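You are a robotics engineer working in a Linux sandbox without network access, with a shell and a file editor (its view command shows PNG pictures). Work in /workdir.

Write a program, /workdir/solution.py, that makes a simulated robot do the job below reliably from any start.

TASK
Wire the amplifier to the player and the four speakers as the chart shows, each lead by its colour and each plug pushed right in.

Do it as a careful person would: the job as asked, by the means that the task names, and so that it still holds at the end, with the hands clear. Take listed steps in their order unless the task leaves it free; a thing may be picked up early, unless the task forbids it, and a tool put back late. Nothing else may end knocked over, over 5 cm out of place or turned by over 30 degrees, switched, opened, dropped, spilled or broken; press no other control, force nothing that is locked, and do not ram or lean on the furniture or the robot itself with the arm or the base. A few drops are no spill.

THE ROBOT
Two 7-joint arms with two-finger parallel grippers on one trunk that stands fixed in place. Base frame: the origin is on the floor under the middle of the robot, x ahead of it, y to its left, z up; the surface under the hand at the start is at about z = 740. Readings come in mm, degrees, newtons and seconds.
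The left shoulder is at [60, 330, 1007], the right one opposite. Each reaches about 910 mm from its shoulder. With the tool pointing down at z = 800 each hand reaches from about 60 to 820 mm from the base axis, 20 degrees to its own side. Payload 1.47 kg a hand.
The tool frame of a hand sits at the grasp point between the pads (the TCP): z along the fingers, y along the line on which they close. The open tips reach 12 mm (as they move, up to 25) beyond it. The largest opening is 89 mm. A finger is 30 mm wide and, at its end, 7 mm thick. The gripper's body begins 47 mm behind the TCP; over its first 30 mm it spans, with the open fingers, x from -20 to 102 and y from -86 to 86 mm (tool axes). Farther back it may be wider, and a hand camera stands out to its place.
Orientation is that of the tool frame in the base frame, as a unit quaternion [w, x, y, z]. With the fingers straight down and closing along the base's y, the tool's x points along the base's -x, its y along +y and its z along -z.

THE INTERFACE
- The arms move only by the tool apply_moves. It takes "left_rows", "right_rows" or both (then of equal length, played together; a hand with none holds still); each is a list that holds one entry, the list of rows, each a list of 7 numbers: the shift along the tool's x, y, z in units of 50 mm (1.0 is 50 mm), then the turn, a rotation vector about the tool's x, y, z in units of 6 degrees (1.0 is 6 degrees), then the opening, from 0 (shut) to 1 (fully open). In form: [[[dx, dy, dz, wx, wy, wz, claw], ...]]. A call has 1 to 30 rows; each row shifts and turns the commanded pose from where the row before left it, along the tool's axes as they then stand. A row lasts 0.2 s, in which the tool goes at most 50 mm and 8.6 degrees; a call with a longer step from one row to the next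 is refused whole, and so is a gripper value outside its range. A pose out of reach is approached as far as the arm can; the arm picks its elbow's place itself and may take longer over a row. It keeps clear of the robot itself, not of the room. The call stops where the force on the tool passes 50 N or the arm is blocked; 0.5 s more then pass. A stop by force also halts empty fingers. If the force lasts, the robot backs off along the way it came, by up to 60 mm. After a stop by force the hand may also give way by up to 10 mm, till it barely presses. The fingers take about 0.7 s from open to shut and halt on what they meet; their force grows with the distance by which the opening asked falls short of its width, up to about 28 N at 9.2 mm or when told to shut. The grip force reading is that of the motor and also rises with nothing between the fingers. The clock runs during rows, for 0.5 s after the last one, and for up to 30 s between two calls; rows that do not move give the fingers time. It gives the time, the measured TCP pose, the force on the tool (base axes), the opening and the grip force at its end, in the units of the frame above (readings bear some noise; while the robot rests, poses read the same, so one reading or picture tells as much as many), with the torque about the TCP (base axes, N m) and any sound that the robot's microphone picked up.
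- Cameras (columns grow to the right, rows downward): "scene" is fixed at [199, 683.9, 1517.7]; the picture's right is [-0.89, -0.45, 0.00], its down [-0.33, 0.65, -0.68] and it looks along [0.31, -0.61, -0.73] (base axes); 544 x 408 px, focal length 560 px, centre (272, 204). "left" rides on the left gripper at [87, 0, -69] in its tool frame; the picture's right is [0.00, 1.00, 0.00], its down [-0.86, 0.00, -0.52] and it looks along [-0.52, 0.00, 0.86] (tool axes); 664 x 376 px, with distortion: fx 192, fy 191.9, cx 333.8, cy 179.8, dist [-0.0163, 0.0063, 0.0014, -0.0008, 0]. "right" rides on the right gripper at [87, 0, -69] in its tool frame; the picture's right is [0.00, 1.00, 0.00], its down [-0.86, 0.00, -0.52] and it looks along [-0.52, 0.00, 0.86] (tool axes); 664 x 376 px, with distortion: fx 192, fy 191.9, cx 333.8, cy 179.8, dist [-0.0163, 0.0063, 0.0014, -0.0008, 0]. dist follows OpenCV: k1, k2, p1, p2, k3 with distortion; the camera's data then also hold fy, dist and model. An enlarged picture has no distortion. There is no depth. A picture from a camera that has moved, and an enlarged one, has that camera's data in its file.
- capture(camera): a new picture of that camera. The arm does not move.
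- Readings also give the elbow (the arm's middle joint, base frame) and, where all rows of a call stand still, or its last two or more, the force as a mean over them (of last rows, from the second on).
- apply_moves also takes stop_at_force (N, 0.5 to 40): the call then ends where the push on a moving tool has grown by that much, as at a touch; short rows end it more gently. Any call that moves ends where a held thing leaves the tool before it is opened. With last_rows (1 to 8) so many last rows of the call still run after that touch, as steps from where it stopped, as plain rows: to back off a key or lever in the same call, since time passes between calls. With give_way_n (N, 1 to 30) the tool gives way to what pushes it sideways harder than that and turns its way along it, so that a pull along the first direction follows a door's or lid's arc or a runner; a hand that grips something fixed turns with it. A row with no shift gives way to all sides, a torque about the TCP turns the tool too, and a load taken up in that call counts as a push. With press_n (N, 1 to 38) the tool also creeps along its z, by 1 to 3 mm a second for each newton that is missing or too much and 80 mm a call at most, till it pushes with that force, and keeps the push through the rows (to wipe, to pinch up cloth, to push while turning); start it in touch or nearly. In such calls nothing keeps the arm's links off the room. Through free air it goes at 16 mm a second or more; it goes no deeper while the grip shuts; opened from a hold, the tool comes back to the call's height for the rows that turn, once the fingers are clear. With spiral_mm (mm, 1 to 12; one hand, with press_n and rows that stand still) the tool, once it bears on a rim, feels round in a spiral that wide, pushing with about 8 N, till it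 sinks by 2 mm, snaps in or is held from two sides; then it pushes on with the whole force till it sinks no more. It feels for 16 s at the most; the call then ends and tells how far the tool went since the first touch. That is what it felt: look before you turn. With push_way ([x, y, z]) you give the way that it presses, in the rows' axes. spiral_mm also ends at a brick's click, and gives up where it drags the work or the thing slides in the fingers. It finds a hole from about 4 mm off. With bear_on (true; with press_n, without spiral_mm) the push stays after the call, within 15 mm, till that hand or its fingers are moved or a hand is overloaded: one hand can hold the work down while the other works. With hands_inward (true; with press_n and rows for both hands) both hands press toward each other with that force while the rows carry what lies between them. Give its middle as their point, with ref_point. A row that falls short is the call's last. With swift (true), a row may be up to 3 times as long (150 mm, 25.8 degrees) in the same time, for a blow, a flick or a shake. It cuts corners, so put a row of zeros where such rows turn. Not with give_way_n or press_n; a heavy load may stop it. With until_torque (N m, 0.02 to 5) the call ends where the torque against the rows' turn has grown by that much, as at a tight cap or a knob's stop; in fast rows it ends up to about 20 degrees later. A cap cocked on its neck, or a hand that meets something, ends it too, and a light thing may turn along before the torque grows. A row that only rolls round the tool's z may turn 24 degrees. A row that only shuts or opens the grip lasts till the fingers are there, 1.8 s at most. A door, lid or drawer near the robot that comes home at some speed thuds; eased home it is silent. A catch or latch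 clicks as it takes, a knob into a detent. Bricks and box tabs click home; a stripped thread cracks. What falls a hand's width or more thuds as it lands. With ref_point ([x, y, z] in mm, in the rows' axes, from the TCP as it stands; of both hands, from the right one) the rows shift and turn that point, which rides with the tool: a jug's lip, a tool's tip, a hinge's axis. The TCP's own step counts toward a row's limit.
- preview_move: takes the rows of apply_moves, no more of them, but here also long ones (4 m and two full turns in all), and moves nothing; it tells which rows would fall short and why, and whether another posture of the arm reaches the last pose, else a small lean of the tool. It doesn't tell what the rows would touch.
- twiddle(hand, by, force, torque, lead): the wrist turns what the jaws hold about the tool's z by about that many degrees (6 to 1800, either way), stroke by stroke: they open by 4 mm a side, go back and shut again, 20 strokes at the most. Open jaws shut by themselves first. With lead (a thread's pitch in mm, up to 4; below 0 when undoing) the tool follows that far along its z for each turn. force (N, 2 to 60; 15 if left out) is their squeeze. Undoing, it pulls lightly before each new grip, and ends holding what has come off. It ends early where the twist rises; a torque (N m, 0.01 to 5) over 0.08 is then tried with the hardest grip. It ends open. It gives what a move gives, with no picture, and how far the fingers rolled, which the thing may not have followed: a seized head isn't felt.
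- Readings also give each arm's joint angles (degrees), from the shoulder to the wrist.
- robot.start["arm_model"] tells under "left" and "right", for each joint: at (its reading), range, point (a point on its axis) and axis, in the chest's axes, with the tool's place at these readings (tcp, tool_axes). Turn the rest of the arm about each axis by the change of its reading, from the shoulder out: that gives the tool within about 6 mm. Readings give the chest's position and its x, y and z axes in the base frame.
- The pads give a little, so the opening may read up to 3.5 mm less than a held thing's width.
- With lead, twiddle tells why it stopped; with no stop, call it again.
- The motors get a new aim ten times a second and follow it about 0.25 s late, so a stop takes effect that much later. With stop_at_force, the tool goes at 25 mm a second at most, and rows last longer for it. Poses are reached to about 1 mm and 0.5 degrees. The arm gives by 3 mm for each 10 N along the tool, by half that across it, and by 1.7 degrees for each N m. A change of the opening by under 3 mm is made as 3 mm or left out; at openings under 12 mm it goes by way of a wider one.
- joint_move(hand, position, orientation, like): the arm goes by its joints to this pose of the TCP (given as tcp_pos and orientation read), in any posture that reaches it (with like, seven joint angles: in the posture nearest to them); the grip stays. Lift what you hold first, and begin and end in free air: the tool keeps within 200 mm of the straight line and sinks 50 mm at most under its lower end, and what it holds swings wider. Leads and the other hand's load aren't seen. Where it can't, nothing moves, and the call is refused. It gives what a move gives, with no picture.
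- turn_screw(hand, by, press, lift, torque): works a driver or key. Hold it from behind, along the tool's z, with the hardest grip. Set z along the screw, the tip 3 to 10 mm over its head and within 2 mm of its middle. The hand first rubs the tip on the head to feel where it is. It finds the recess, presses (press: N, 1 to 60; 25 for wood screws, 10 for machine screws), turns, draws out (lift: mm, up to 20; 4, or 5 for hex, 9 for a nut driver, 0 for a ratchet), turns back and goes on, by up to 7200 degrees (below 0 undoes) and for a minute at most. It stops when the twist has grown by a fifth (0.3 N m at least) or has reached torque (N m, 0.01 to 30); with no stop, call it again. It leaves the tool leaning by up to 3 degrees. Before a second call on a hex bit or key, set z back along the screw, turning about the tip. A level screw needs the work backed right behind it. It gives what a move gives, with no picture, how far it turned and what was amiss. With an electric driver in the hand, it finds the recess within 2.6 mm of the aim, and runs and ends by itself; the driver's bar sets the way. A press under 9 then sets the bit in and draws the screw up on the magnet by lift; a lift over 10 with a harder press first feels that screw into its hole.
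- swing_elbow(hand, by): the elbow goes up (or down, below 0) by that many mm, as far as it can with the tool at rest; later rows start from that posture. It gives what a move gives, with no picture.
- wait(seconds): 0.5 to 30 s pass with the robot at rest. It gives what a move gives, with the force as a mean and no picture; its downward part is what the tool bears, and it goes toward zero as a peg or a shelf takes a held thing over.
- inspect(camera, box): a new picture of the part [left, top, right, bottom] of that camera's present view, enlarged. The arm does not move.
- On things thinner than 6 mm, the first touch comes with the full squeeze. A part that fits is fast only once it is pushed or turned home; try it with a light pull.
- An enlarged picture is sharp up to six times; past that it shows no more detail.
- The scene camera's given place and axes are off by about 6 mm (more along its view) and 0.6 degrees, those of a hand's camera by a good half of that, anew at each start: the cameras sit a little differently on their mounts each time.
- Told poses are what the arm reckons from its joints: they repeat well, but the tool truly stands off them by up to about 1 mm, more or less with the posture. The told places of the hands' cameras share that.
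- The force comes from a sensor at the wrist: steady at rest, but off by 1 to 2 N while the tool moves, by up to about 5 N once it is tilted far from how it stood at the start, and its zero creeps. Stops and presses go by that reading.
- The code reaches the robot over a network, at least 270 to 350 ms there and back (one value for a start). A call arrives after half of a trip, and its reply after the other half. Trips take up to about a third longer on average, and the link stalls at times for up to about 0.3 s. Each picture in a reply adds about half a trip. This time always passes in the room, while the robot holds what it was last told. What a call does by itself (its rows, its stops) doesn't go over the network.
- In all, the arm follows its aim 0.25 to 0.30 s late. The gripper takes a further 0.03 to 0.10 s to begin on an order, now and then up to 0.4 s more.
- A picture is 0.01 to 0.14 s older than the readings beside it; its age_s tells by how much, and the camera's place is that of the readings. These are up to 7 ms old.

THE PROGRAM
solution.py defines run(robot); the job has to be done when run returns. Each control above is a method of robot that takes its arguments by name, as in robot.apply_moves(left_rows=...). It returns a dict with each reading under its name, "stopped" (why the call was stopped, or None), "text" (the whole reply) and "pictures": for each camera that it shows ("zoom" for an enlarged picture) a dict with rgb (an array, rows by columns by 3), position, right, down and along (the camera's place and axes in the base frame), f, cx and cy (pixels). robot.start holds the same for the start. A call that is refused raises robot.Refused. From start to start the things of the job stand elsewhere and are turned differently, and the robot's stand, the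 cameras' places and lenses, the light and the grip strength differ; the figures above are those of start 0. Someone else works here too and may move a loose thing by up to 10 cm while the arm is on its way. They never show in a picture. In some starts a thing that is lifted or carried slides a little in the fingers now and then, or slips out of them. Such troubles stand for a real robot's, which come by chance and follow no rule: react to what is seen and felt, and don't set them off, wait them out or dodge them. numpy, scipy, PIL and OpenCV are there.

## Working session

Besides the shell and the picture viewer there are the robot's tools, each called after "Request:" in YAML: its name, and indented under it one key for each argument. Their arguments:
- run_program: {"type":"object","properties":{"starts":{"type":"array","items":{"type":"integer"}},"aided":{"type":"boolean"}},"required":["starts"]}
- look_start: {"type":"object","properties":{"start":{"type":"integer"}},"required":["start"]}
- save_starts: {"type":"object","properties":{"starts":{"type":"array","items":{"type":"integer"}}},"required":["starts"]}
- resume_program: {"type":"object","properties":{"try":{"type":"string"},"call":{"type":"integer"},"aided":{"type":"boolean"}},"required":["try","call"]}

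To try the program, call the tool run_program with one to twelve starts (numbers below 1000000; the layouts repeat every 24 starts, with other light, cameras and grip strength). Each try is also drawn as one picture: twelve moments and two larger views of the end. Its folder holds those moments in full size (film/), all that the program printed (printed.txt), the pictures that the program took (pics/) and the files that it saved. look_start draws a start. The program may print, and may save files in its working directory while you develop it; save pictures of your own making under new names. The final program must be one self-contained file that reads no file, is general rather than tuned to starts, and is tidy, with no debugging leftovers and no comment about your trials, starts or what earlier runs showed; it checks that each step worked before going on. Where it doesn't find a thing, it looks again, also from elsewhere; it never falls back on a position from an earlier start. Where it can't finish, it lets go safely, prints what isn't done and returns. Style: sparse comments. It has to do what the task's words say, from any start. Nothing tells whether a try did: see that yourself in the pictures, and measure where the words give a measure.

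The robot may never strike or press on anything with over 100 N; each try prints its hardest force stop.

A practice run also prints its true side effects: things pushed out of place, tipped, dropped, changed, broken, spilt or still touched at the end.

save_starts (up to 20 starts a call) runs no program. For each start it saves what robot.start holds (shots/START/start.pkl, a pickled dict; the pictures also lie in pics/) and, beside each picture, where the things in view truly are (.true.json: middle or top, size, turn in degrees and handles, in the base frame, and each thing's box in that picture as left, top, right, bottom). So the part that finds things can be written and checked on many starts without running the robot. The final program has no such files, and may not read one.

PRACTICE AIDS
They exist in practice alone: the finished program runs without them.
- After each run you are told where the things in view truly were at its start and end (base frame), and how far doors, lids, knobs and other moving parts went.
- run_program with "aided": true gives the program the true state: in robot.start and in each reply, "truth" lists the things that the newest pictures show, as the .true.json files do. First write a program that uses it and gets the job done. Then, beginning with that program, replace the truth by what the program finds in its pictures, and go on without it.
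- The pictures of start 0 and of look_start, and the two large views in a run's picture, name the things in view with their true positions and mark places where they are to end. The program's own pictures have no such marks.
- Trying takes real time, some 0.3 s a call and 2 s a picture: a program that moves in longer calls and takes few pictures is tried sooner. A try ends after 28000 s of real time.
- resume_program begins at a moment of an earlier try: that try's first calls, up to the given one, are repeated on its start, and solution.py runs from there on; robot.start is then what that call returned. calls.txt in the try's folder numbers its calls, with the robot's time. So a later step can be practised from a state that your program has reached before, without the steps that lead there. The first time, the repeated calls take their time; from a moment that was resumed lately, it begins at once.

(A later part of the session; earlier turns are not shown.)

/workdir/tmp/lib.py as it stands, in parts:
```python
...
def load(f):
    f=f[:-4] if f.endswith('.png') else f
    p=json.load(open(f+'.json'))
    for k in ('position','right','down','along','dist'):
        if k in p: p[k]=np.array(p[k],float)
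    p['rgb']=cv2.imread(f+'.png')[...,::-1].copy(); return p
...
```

View /workdir/tmp/m0.png

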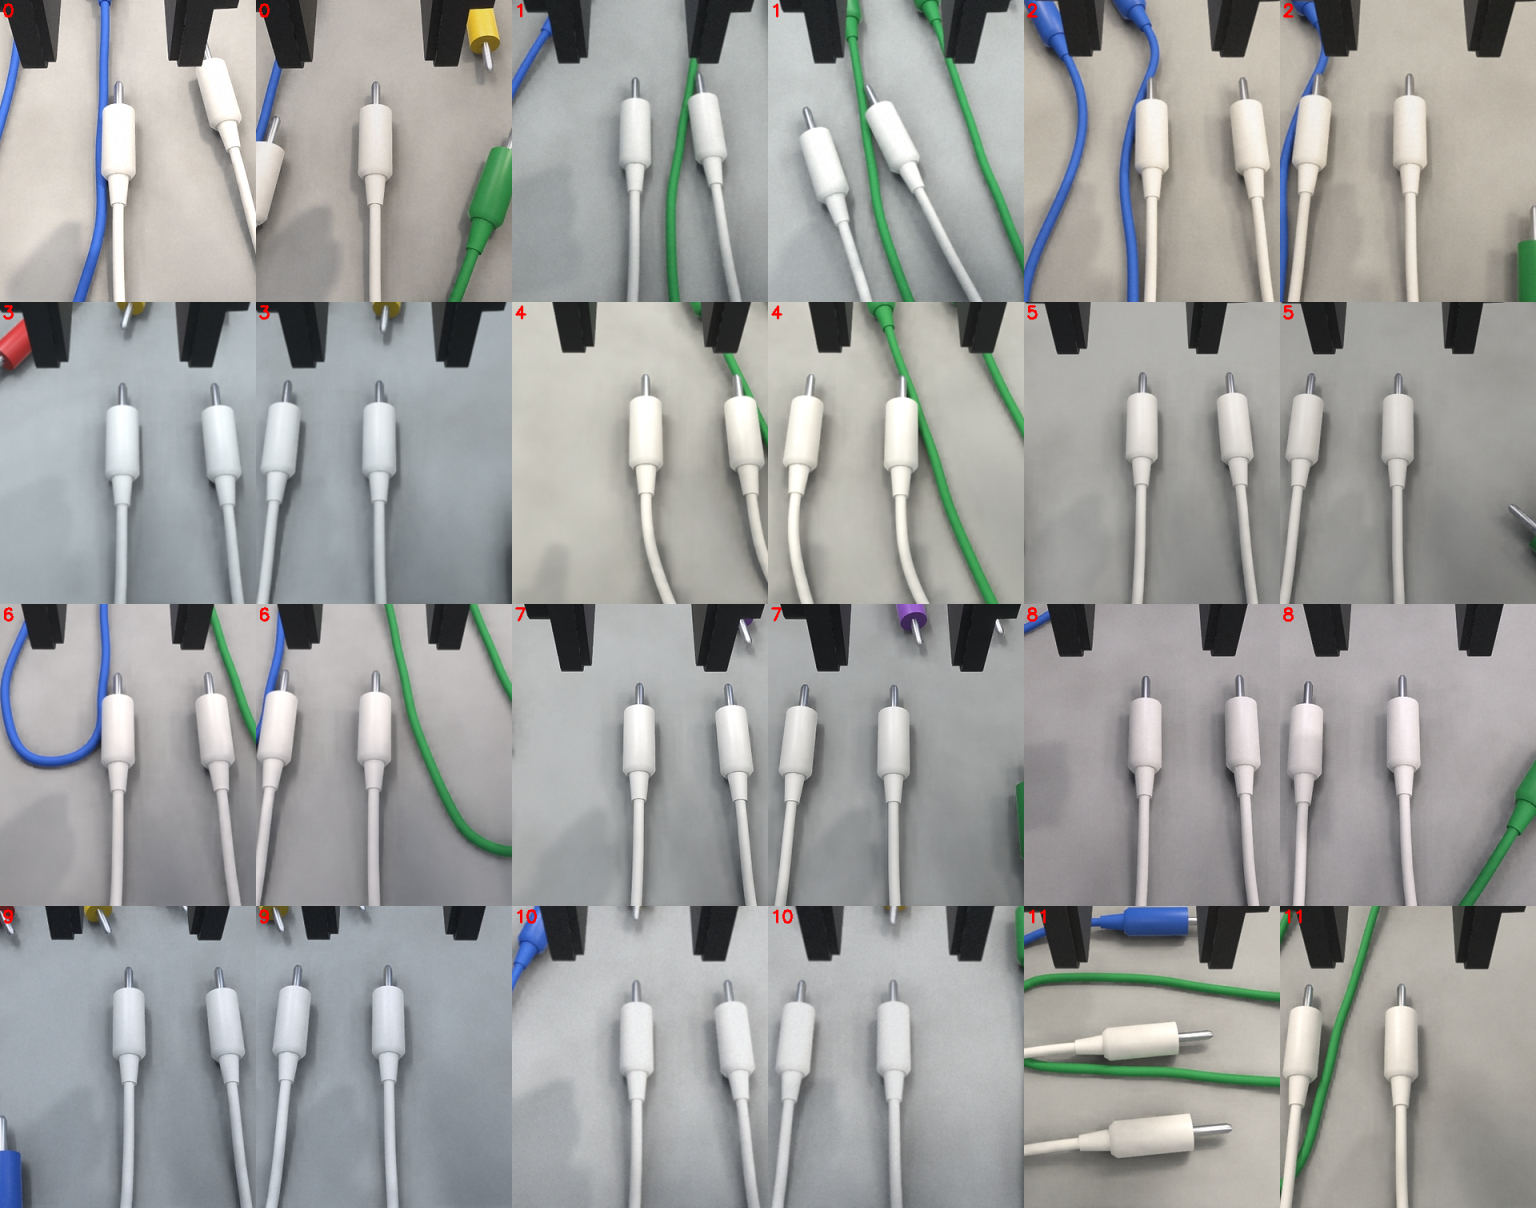

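View /workdir/tmp/m1.png

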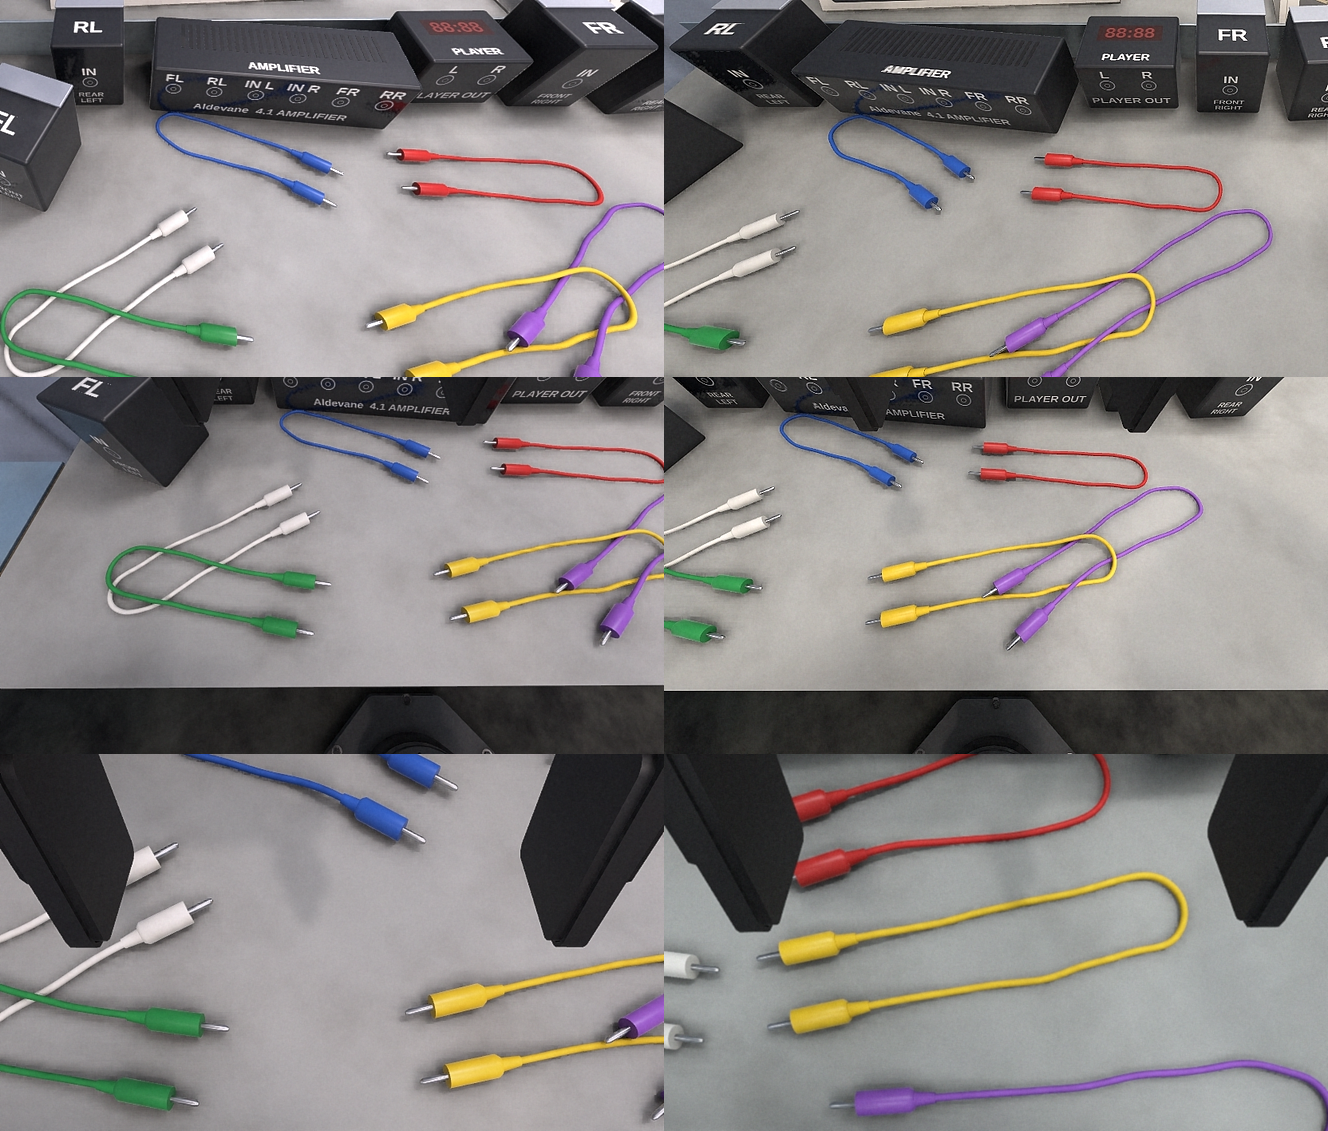

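```bash
cd /workdir; ls; ls tmp runs; cat tmp/base.py; cat tmp/lib.py; cat tmp/mont.py; cat solution.py
```

```text
pics
runs
shots
solution.py
start0
tmp
runs:
003_start0
004_start0
005_start15
006_start3
007_start0
008_start0
009_start0
010_start6
011_start0
011_start1
011_start10
011_start11
011_start2
011_start3
011_start4
011_start5
011_start6
011_start7
011_start8
011_start9

tmp:
base.py
lib.py
m0.png
m1.png
m2.png
mont.py
ortho.py
import numpy as np, time, os, pickle, cv2
from scipy.spatial.transform import Rotation as Rot
from scipy.optimize import minimize
from scipy.ndimage import map_coordinates

def rot(q): return Rot.from_quat([q[1],q[2],q[3],q[0]]).as_matrix()
DOWN=np.diag([-1.,1,-1])
def ori(yaw=0,pitch=0):
    return Rot.from_euler('z',yaw,degrees=True).as_matrix()@Rot.from_euler('y',-pitch,degrees=True).as_matrix()@DOWN
def proj(p,P):
    d=np.asarray(P,float)-p['position']; z=d@p['along']
    return np.stack([p['f']*(d@p['right'])/z+p['cx'],p['f']*(d@p['down'])/z+p['cy']],-1)
def samp(g,uv): return map_coordinates(g,[uv[...,1]-.5,uv[...,0]-.5],order=1,mode='nearest')
def ringfit(p,c,yaw=0,span=8):
    g=cv2.GaussianBlur(p['rgb'].mean(2).astype('f4'),(0,0),1)
    t=np.linspace(0,2*np.pi,40,endpoint=False); ey=np.array([-np.sin(yaw),np.cos(yaw),0]); ez=np.array([0,0,1.])
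    U=np.cos(t)[:,None]*ey+np.sin(t)[:,None]*ez
    def sc(C):
        v=[samp(g,proj(p,C[...,None,:]+r*U)) for r in (6.5,8.1,9.7)]
        return np.clip(v[1]-np.maximum(v[0],v[2]),-10,30).mean(-1)
    a=np.arange(-span,span,.4); C=np.array(c,float)+a[:,None,None]*ey+a[None,:,None]*ez
    s=sc(C); i=np.unravel_index(s.argmax(),s.shape); return C[i],s[i]
def tri(obs):
    A=np.zeros((3,3)); b=np.zeros(3)
    for o,P in obs:
        d=(P-o)/np.linalg.norm(P-o); M=np.eye(3)-np.outer(d,d); A+=M; b+=M@o
    return np.linalg.solve(A,b)
class B:
    def __init__(s,robot):
        s.r=robot; s.st=dict(robot.start); s.claw={h:s.st[h+'_grip_width']/88.9 if s.st[h+'_grip_width']>13 else 0. for h in ('left','right')}; s.cmd={h:s.pose(h) for h in s.claw}
    def pose(s,h): return np.array(s.st[h+'_tcp_pos']),rot(s.st[h+'_orientation'])
    def call(s,name,**k):
        r=getattr(s.r,name)(**k); s.st.update({a:b for a,b in r.items() if a!='pictures'})
        return r
    def go(s,h,p=None,R=None,claw=None,step=40,rest=0,**k):
        p0,R0=s.cmd[h]; R=R0 if R is None else R; p=p0 if p is None else np.array(p,float)
        if claw is not None: s.claw[h]=claw
        w=Rot.from_matrix(R0.T@R).as_rotvec()
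        n=int(max(1,np.ceil(np.linalg.norm(p-p0)/step),np.ceil(np.degrees(np.linalg.norm(w))/8)))
        rows=[]; Rc=R0
        for i in range(n):
            rows.append([*(Rc.T@(p-p0)/n/50),*(np.degrees(w)/n/6),min(1,s.claw[h])]); Rc=Rc@Rot.from_rotvec(w/n).as_matrix()
        rows+=[[0]*6+[min(1,s.claw[h])]]*rest
        t=time.time()
        r=s.call('apply_moves',**{h+'_rows':[[list(map(float,x)) for x in rows]]},**k)
        odd=[l for l in r['text'].split('\n') if not l.startswith(('left_','right_','chest','time_s')) and 'allow a turn' not in l]
        s.cmd[h]=s.pose(h) if r['stopped'] or 'out of reach' in r['text'] or 'press_n' in k else (p,R)
        print(' ->',h,np.round(p,1),r[h+'_tcp_pos'],r[h+'_ft_force'],r[h+'_grip_width'],r[h+'_grasp_force'],r['time_s'],'%.1f'%(time.time()-t),np.round(r[h+'_joint angles']).astype(int),odd)
        return r
    def zoom(s,h,box=(0,0,664,376)): return s.call('inspect',camera=h,box=list(box))['pictures']['zoom']
    def goy(s,h,p,yaw,pitch=0,claw=None,**k):
        if not hasattr(s,'yaw'): s.yaw={}; s.pit={}
        sg=1 if h=='left' else -1
        p0,R0=s.cmd[h]
        if h not in s.yaw:
            az=np.degrees(np.arctan2(p0[1]-330*sg,p0[0]-60)); y0=np.degrees(np.arctan2(-R0[0,1],R0[1,1]))
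            est=sg*(s.st[h+'_joint angles'][6]+180)+az
            s.yaw[h]=y0+360*round((est-y0)/360); s.pit[h]=0
        if claw is not None: s.claw[h]=claw
        p=np.array(p,float); n=int(max(1,np.ceil(np.linalg.norm(p-p0)/40),np.ceil(np.hypot(yaw-s.yaw[h],pitch-s.pit[h])/8)))
        rows=[]; pc,Rc=p0,R0
        for i in range(1,n+1):
            pi=p0+(p-p0)*i/n; Ri=ori(s.yaw[h]+(yaw-s.yaw[h])*i/n,s.pit[h]+(pitch-s.pit[h])*i/n)
            rows.append([float(v) for v in (*(Rc.T@(pi-pc)/50),*(np.degrees(Rot.from_matrix(Rc.T@Ri).as_rotvec())/6),min(1,s.claw[h]))]); pc,Rc=pi,Ri
        for i in range(0,n,30): r=s.call('apply_moves',**{h+'_rows':[rows[i:i+30]]},**k)
        odd=[l for l in r['text'].split('\n') if not l.startswith(('left_','right_','chest','time_s')) and 'allow a turn' not in l]
        s.cmd[h]=s.pose(h) if r['stopped'] or 'out of reach' in r['text'] else (p,Rc); s.yaw[h]=yaw; s.pit[h]=pitch
        print(' ->',h,np.round(p,1),yaw,r[h+'_tcp_pos'],r['time_s'],np.round(r[h+'_joint angles']).astype(int),np.round(r[h+'_elbow']),odd)
        return r
import cv2, numpy as np, json, pickle
def load(f):
    f=f[:-4] if f.endswith('.png') else f
    p=json.load(open(f+'.json'))
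    for k in ('position','right','down','along','dist'):
        if k in p: p[k]=np.array(p[k],float)
    p['rgb']=cv2.imread(f+'.png')[...,::-1].copy(); return p
def proj(p,P):
    d=np.asarray(P,float)-p['position']; z=d@p['along']; x=d@p['right']/z; y=d@p['down']/z
    if 'dist' in p:
        k1,k2,p1,p2,k3=p['dist']; r=x*x+y*y; g=1+k1*r+k2*r*r+k3*r**3
        x,y=x*g+2*p1*x*y+p2*(r+2*x*x), y*g+p1*(r+2*y*y)+2*p2*x*y
    return np.stack([p['f']*x+p['cx'],p.get('fy',p['f'])*y+p['cy']],-1),z
def ray(p,uv):
    K=np.array([[p['f'],0,p['cx']],[0,p.get('fy',p['f']),p['cy']],[0,0,1.]])
    x,y=cv2.undistortPoints(np.array([[uv]],float),K,p.get('dist',np.zeros(5)))[0,0]
    d=p['along']+x*p['right']+y*p['down']; return d/np.linalg.norm(d)
def tri(obs):
    A=np.zeros((3,3)); b=np.zeros(3)
    for p,uv in obs:
        d=ray(p,uv); M=np.eye(3)-np.outer(d,d); A+=M; b+=M@p['position']
    return np.linalg.solve(A,b)
def onz(p,uv,z):
    d=ray(p,uv); return p['position']+d*(z-p['position'][2])/d[2]
def plane(p,o,ex,ey,w,h,s):
    a=np.arange(w[0],w[1],s); b=np.arange(h[0],h[1],s)
    P=np.array(o,float)+a[None,:,None]*np.array(ex)+b[:,None,None]*np.array(ey)
    uv,d=proj(p,P); uv[d<=0]=-9
    return cv2.remap(p['rgb'],uv[...,0].astype('f4')-.5,uv[...,1].astype('f4')-.5,cv2.INTER_CUBIC)
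import sys, cv2, numpy as np
out=sys.argv[1]; cols=int(sys.argv[2]); fs=sys.argv[3:]
ims=[]
for f in fs:
    im=cv2.imread(f)
    if im is None: print('missing',f); continue
    if 'scene' not in f and 'film' not in f and 'dbg' not in f: im=im[::-1,::-1].copy()
    cv2.putText(im,f.split('/')[-1][:-4],(3,14),0,.5,(0,255,255),1); ims.append(im)
H=max(i.shape[0] for i in ims); W=max(i.shape[1] for i in ims)
ims=[cv2.copyMakeBorder(i,0,H-i.shape[0],0,W-i.shape[1],0) for i in ims]
while len(ims)%cols: ims.append(np.zeros_like(ims[0]))
cv2.imwrite(out,np.vstack([np.hstack(ims[i:i+cols]) for i in range(0,len(ims),cols)]))
import numpy as np, time, os, pickle, cv2
from scipy.spatial.transform import Rotation as Rot
from scipy.optimize import minimize
from scipy.ndimage import map_coordinates

def rot(q): return Rot.from_quat([q[1],q[2],q[3],q[0]]).as_matrix()
DOWN=np.diag([-1.,1,-1])
def ori(yaw=0,pitch=0):
    return Rot.from_euler('z',yaw,degrees=True).as_matrix()@Rot.from_euler('y',-pitch,degrees=True).as_matrix()@DOWN
def proj(p,P):
    d=np.asarray(P,float)-p['position']; z=d@p['along']
    return np.stack([p['f']*(d@p['right'])/z+p['cx'],p['f']*(d@p['down'])/z+p['cy']],-1)
def samp(g,uv): return map_coordinates(g,[uv[...,1]-.5,uv[...,0]-.5],order=1,mode='nearest')
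def ringfit(p,c,yaw=0,span=8):
    g=cv2.GaussianBlur(p['rgb'].mean(2).astype('f4'),(0,0),1)
    t=np.linspace(0,2*np.pi,40,endpoint=False); ey=np.array([-np.sin(yaw),np.cos(yaw),0]); ez=np.array([0,0,1.])
    U=np.cos(t)[:,None]*ey+np.sin(t)[:,None]*ez
    def sc(C):
        v=[samp(g,proj(p,C[...,None,:]+r*U)) for r in (6.5,8.1,9.7)]
        return np.clip(v[1]-np.maximum(v[0],v[2]),-10,30).mean(-1)
    a=np.arange(-span,span,.4); C=np.array(c,float)+a[:,None,None]*ey+a[None,:,None]*ez
    s=sc(C); i=np.unravel_index(s.argmax(),s.shape); return C[i],s[i]
def tri(obs):
    A=np.zeros((3,3)); b=np.zeros(3)
    for o,P in obs:
        d=(P-o)/np.linalg.norm(P-o); M=np.eye(3)-np.outer(d,d); A+=M; b+=M@o
    return np.linalg.solve(A,b)
class B:
    def __init__(s,robot):
        s.r=robot; s.st=dict(robot.start); s.claw={h:s.st[h+'_grip_width']/88.9 if s.st[h+'_grip_width']>13 else 0. for h in ('left','right')}; s.cmd={h:s.pose(h) for h in s.claw}
    def pose(s,h): return np.array(s.st[h+'_tcp_pos']),rot(s.st[h+'_orientation'])
    def call(s,name,**k):
        r=getattr(s.r,name)(**k); s.st.update({a:b for a,b in r.items() if a!='pictures'})
        return r
    def go(s,h,p=None,R=None,claw=None,step=40,rest=0,**k):
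        p0,R0=s.cmd[h]; R=R0 if R is None else R; p=p0 if p is None else np.array(p,float)
        if claw is not None: s.claw[h]=claw
        w=Rot.from_matrix(R0.T@R).as_rotvec()
        n=int(max(1,np.ceil(np.linalg.norm(p-p0)/step),np.ceil(np.degrees(np.linalg.norm(w))/8)))
        rows=[]; Rc=R0
        for i in range(n):
            rows.append([*(Rc.T@(p-p0)/n/50),*(np.degrees(w)/n/6),min(1,s.claw[h])]); Rc=Rc@Rot.from_rotvec(w/n).as_matrix()
        rows+=[[0]*6+[min(1,s.claw[h])]]*rest
        t=time.time()
        r=s.call('apply_moves',**{h+'_rows':[[list(map(float,x)) for x in rows]]},**k)
        odd=[l for l in r['text'].split('\n') if not l.startswith(('left_','right_','chest','time_s')) and 'allow a turn' not in l]
        s.cmd[h]=s.pose(h) if r['stopped'] or 'out of reach' in r['text'] or 'press_n' in k else (p,R)
        print(' ->',h,np.round(p,1),r[h+'_tcp_pos'],r[h+'_ft_force'],r[h+'_grip_width'],r[h+'_grasp_force'],r['time_s'],'%.1f'%(time.time()-t),np.round(r[h+'_joint angles']).astype(int),odd)
        return r
    def zoom(s,h,box=(0,0,664,376)): return s.call('inspect',camera=h,box=list(box))['pictures']['zoom']
    def goy(s,h,p,yaw,pitch=0,claw=None,**k):
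        if not hasattr(s,'yaw'): s.yaw={}; s.pit={}
        sg=1 if h=='left' else -1
        p0,R0=s.cmd[h]
        if h not in s.yaw:
            az=np.degrees(np.arctan2(p0[1]-330*sg,p0[0]-60)); y0=np.degrees(np.arctan2(-R0[0,1],R0[1,1]))
            est=sg*(s.st[h+'_joint angles'][6]+180)+az
            s.yaw[h]=y0+360*round((est-y0)/360); s.pit[h]=0
        if claw is not None: s.claw[h]=claw
        p=np.array(p,float); n=int(max(1,np.ceil(np.linalg.norm(p-p0)/40),np.ceil(np.hypot(yaw-s.yaw[h],pitch-s.pit[h])/8)))
        rows=[]; pc,Rc=p0,R0
        for i in range(1,n+1):
            pi=p0+(p-p0)*i/n; Ri=ori(s.yaw[h]+(yaw-s.yaw[h])*i/n,s.pit[h]+(pitch-s.pit[h])*i/n)
            rows.append([float(v) for v in (*(Rc.T@(pi-pc)/50),*(np.degrees(Rot.from_matrix(Rc.T@Ri).as_rotvec())/6),min(1,s.claw[h]))]); pc,Rc=pi,Ri
        for i in range(0,n,30): r=s.call('apply_moves',**{h+'_rows':[rows[i:i+30]]},**k)
        odd=[l for l in r['text'].split('\n') if not l.startswith(('left_','right_','chest','time_s')) and 'allow a turn' not in l]
        s.cmd[h]=s.pose(h) if r['stopped'] or 'out of reach' in r['text'] else (p,Rc); s.yaw[h]=yaw; s.pit[h]=pitch
        print(' ->',h,np.round(p,1),yaw,r[h+'_tcp_pos'],r['time_s'],np.round(r[h+'_joint angles']).astype(int),np.round(r[h+'_elbow']),odd)
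        return r
def run(robot):
    import json, builtins
    pr=builtins.print; builtins.print=lambda *a,**k:None
    b=B(robot); log={}; truth={}
    def add(r):
        for t in r.get('truth',[]) if isinstance(r.get('truth',[]),list) else r['truth'].get('things',[]):
            if 'jack' in t['name']: truth[(t['name'],tuple(t['centre']))]=t
    add(robot.start)
    def z(name,h,box):
        r=b.call('inspect',camera=h,box=list(box)); add(r); p=r['pictures']['zoom']
        p=dict(p); p['tcp'],p['R']=b.pose(h); p['width']=b.st[h+'_grip_width']; log[name]=p
    pos={'left':b.st['left_joint angles'][6]>0}
    b.goy('right',[430,-150,1050],0,10); b.goy('left',[430,300,1050],360*pos['left'],10)
    for h in ('left','right'):
        z('dev_'+h+'0',h,(60,25,392,213)); z('dev_'+h+'1',h,(272,25,604,213))
    b.goy('right',[330,-450,1030],-60)
    b.goy('left',[400,200,930],360*pos['left'],0); z('lead_left','left',(110,0,554,252))
    b.goy('left',[370,150,900],360*pos['left'],-22); z('cal_left','left',(207,150,457,292))
    W=[t for (n,c),t in truth.items() if n.startswith('white')]
    for i,t in enumerate(W[:2]):
        yaw=(t['yaw']+90)%180-90-90
        d=np.array([np.cos(np.radians(yaw)),np.sin(np.radians(yaw)),0]); c=np.array(t['centre'])-6.5*d
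        if i==0: b.goy('left',[c[0],c[1],920],yaw+360,0,claw=.28)
        b.goy('left',[c[0],c[1],842],yaw+360,0); z('hover%d'%i,'left',(232,110,432,224))
    b.goy('left',[350,250,950],270,0); b.goy('left',[330,480,1030],270)
    b.goy('right',[400,0,930],0,0); z('lead_right','right',(110,0,554,252))
    b.goy('right',[370,0,900],0,-22); z('cal_right','right',(207,150,457,292))
    pickle.dump((log,list(truth.values())),open('log.pkl','wb')); builtins.print=pr
```

View /workdir/start0/pics/000_scene.png

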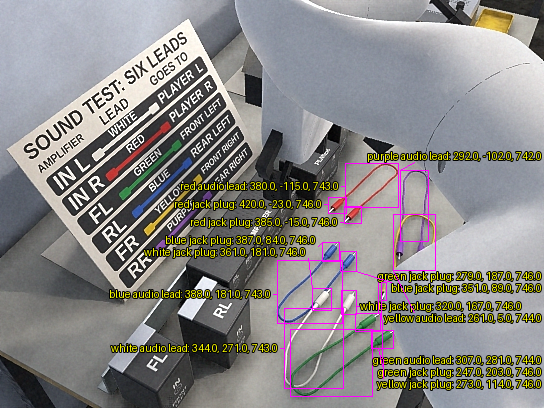

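```bash
cd /workdir; cat > tmp/ds.py <<'E'
import pickle, cv2, numpy as np
def ds(s): return pickle.load(open(f'/workdir/runs/011_start{s}/log.pkl','rb'))
def mont(ims,cols,out,flip=False):
    ims=[(i[::-1,::-1] if flip else i) for i in ims]
    ims=[np.dstack([i]*3) if i.ndim==2 else i for i in ims]
    ims=[np.clip(i,0,255).astype('u1') for i in ims]
    H=max(i.shape[0] for i in ims); W=max(i.shape[1] for i in ims)
    ims=[cv2.copyMakeBorder(np.ascontiguousarray(i),0,H-i.shape[0]+2,0,W-i.shape[1]+2,0) for i in ims]
    while len(ims)%cols: ims.append(np.zeros_like(ims[0]))
    cv2.imwrite(out,np.vstack([np.hstack(ims[i:i+cols]) for i in range(0,len(ims),cols)])[...,::-1])
E
python -c "
import sys; sys.path.insert(0,'tmp')
from ds import *
l,t=ds(1)
mont([l[k]['rgb'] for k in ['dev_left1','dev_left0','dev_right1','dev_right0','lead_left','lead_right','cal_left','hover0']],2,'tmp/m0.png',True)
print(l['cal_left'].keys())
import pprint
st=pickle.load(open('shots/0/start.pkl','rb'))
pprint.pprint(st['arm_model']); print([k for k in st])
"; cat shots/0/pics/*scene*.true.json | head -c 1500
```

```text
dict_keys(['position', 'right', 'down', 'along', 'f', 'cx', 'cy', 'age_s', 'rgb', 'tcp', 'R', 'width'])
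{'left': {'at': [76.39, -41.22, -42.29, 121.71, -26.36, 91.07, -138.52],
          'axis': [[0.0, 0.0, -1.0],
                   [0.9719, 0.2353, 0.0],
                   [0.1551, -0.6404, -0.7522],
                   [0.5999, 0.666, -0.4434],
                   [-0.7493, 0.662, -0.0193],
                   [0.6621, 0.7494, 0.0006],
                   [-0.0008, -0.0001, 1.0]],
          'point': [[60.0, 330.0, 0.0],
                    [60.0, 330.0, 0.0],
                    [14.6, 517.6, 220.4],
                    [55.8, 497.6, 246.0],
                    [334.2, 297.5, 322.0],
                    [334.2, 297.5, 322.0],
                    [391.2, 247.2, 225.1]],
          'range': [[-175.0, 175.0],
                    [-116.0, 118.0],
                    [-175.0, 175.0],
                    [-3.0, 181.0],
                    [-175.0, 175.0],
                    [-95.0, 178.0],
                    [-175.0, 175.0]],
          'slides': [False, False, False, False, False, False, False],
          'tcp': [391.3, 247.2, 75.3],
          'tool_axes': [[-1.0, -0.0004, -0.0008],
                        [-0.0004, 1.0, 0.0001],
                        [0.0008, 0.0001, -1.0]]},
 'right': {'at': [35.66, -10.27, 3.86, 113.4, 0.69, 76.74, -140.75],
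           'axis': [[0.0, 0.0, 1.0],
                    [-0.583, 0.8125, 0.0],
                    [-0.1448, -0.1039, 0.984],
                    [-0.6354, 0.7721, -0.012],
                    [0.7536, 0.6167, -0.2276],
                    [-0.6334, 0.7739, -0.0003],
                    [0.0016, 0.0009, -1.0]],
           'point': [[60.0, -330.0, 0.0],
                     [60.0, -330.0, 0.0],
                     [17.6, -360.4, 288.3],
                     [57.4, -327.5, 297.6],
                     [328.5, -104.4, 295.2],
                     [328.5, -104.4, 295.2],
                     [387.5, -56.2, 198.3]],
           'range': [[-175.0, 175.0],
                     [-116.0, 118.0],
                     [-175.0, 175.0],
                     [-3.0, 181.0],
                     [-175.0, 175.0],
                     [-95.0, 178.0],
                     [-175.0, 175.0]],
           'slides': [False, False, False, False, False, False, False],
           'tcp': [387.7, -56.0, 48.5],
           'tool_axes': [[-1.0, -0.0008, -0.0016],
                         [-0.0008, 1.0, 0.0009],
                         [0.0016, 0.0009, -1.0]]}}
['stopped', 'text', 'time_s', 'left_tcp_pos', 'left_orientation', 'left_ft_force', 'left_ft_torque', 'left_grip_width', 'left_grasp_force', 'left_joint angles', 'left_elbow', 'right_tcp_pos', 'right_orientation', 'right_ft_force', 'right_ft_torque', 'right_grip_width', 'right_grasp_force', 'right_joint angles', 'right_elbow', 'chest position', 'chest axes', 'pictures', 'arm_model']
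{"time_s": 0.0, "things": [{"name": "white audio lead", "centre": [344.0, 271.0, 743.0], "corners": [[328.0, 331.0, 742.0], [321.0, 191.0, 746.0], [365.0, 204.0, 746.0], [354.0, 332.0, 742.0]], "top_z": 746.0, "box": [284, 308, 343, 388]}, {"name": "white jack plug", "centre": [361.0, 181.0, 746.0], "size": [12.0, 12.0, 51.0], "yaw": 170.0, "tilt": 90, "foot_top_z": [740.0, 752.0], "box": [312, 288, 331, 310]}, {"name": "white jack plug", "centre": [320.0, 167.0, 746.0], "size": [12.0, 12.0, 51.0], "yaw": -2.0, "tilt": 90, "foot_top_z": [740.0, 752.0], "box": [341, 290, 356, 314]}, {"name": "red audio lead", "centre": [380.0, -115.0, 743.0], "corners": [[350.0, -173.0, 742.0], [380.0, -179.0, 742.0], [415.0, -46.0, 746.0], [380.0, -38.0, 746.0]], "top_z": 746.0, "box": [345, 163, 398, 207]}, {"name": "red jack plug", "centre": [420.0, -23.0, 746.0], "size": [12.0, 12.0, 51.0], "yaw": -14.0, "tilt": 90, "foot_top_z": [740.0, 752.0], "box": [328, 197, 346, 213]}, {"name": "red jack plug", "centre": [385.0, -15.0, 746.0], "size": [12.0, 12.0, 51.0], "yaw": 167.0, "tilt": 90, "foot_top_z": [740.0, 752.0], "box": [344, 206, 361, 223]}, {"name": "green audio lead", "centre": [307.0, 281.0, 744.0], "corners": [[258.0, 224.0, 746.0], [289.0, 208.0, 746.0], [345.0, 330.0, 747.0], [320.0, 342.0, 743.0]], "top_z": 748.0, "box": [290, 329, 372, 396]}, {"name": "green jack plug", "centre": [279.0, 187.0, 746.0], "size": [12.0, 12.0, 51.0], "yaw": 154.0, "tilt": 90, "foot_top_z": [738.0, 7
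```

View /workdir/tmp/m0.png

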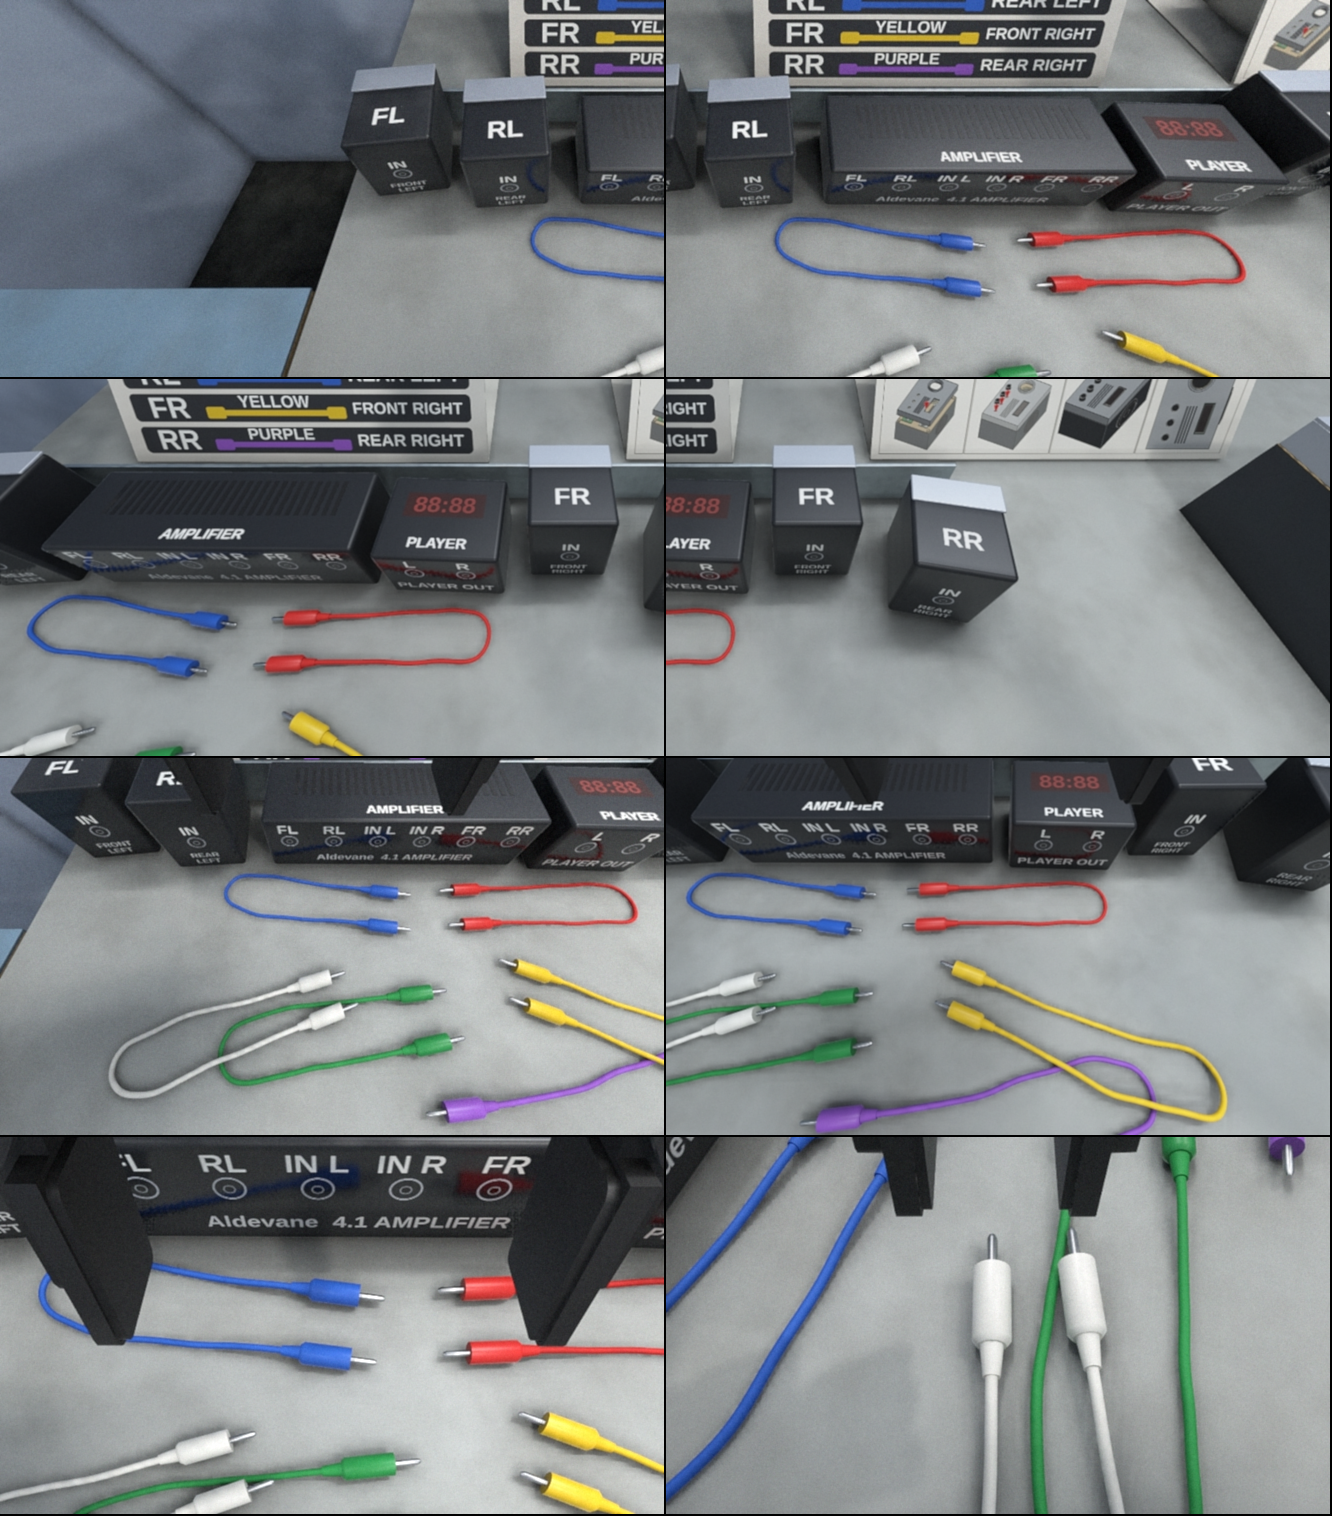

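```bash
cd /workdir; python -c "
import sys; sys.path.insert(0,'tmp')
from ds import *
from PIL import ImageFont, features
print(features.check('freetype2'), ImageFont.load_default(40).getname())
ims=[]
for s in (0,2,3,5):
  l,t=ds(s); im=l['cal_left' if s%2 else 'cal_right']['rgb']; print(l['cal_left']['width'],l['cal_right']['width'])
  im=(255*(im/255.)**.6).astype('u1')
  ims.append(im)
mont(ims,2,'tmp/m0.png')
p=l['cal_left']; print(p['R'].T@(p['position']-p['tcp']), p['R'].T@p['right'],p['R'].T@p['down'],p['R'].T@p['along'],p['f'],p['cx'],p['cy'])
for s in range(12):
  l,t=ds(s); p=l['cal_left']; print(s,np.round(p['R'].T@(p['position']-p['tcp']),1), np.round(p['R'].T@p['along'],3),round(p['f'],1),p['cx'],p['cy'],p['width'],l['cal_right']['width'])
"
```

```text
True ('Aileron', 'Regular')
88.8 88.8
88.8 88.8
88.9 88.9
88.8 88.8
[ 86.68672744   0.51114532 -68.1468269 ] [-1.76571590e-04  1.00000072e+00  1.81518754e-03] [-8.55338932e-01  8.09822793e-04 -5.17975092e-01] [-0.51797618 -0.00176688  0.85533487] 505.2 336.0 79.2
0 [ 86.4  -0.4 -68.5] [-0.516 -0.002  0.856] 505.2 336.0 79.2 88.8 88.8
1 [ 86.2  -0.2 -68.9] [-0.517 -0.002  0.856] 505.2 336.0 79.2 88.8 88.8
2 [ 85.9  -0.7 -68.2] [-0.519 -0.     0.855] 505.2 336.0 79.2 88.8 88.8
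3 [ 87.4  -0.9 -68.3] [-0.519  0.001  0.855] 505.2 336.0 79.2 88.9 88.9
4 [ 86.4   0.9 -68.5] [-0.514 -0.001  0.858] 505.2 336.0 79.2 88.8 88.8
5 [ 86.7   0.5 -68.1] [-0.518 -0.002  0.855] 505.2 336.0 79.2 88.8 88.8
6 [ 86.3  -0.2 -68.8] [-0.518 -0.001  0.856] 505.2 336.0 79.2 89.0 89.0
7 [ 87.2  -0.8 -67.9] [-0.519 -0.003  0.855] 505.2 336.0 79.2 88.7 88.7
8 [ 86.1  -0.5 -68.7] [-0.519 -0.001  0.855] 505.2 336.0 79.2 88.7 88.7
9 [ 87.    0.2 -68.5] [-0.518 -0.004  0.855] 505.2 336.0 79.2 88.8 88.8
10 [ 86.2  -0.1 -68.7] [-0.521 -0.001  0.854] 505.2 336.0 79.2 89.0 89.0
11 [ 87.7   0.9 -68.5] [-0.518  0.     0.855] 505.2 336.0 79.2 88.9 88.9
```

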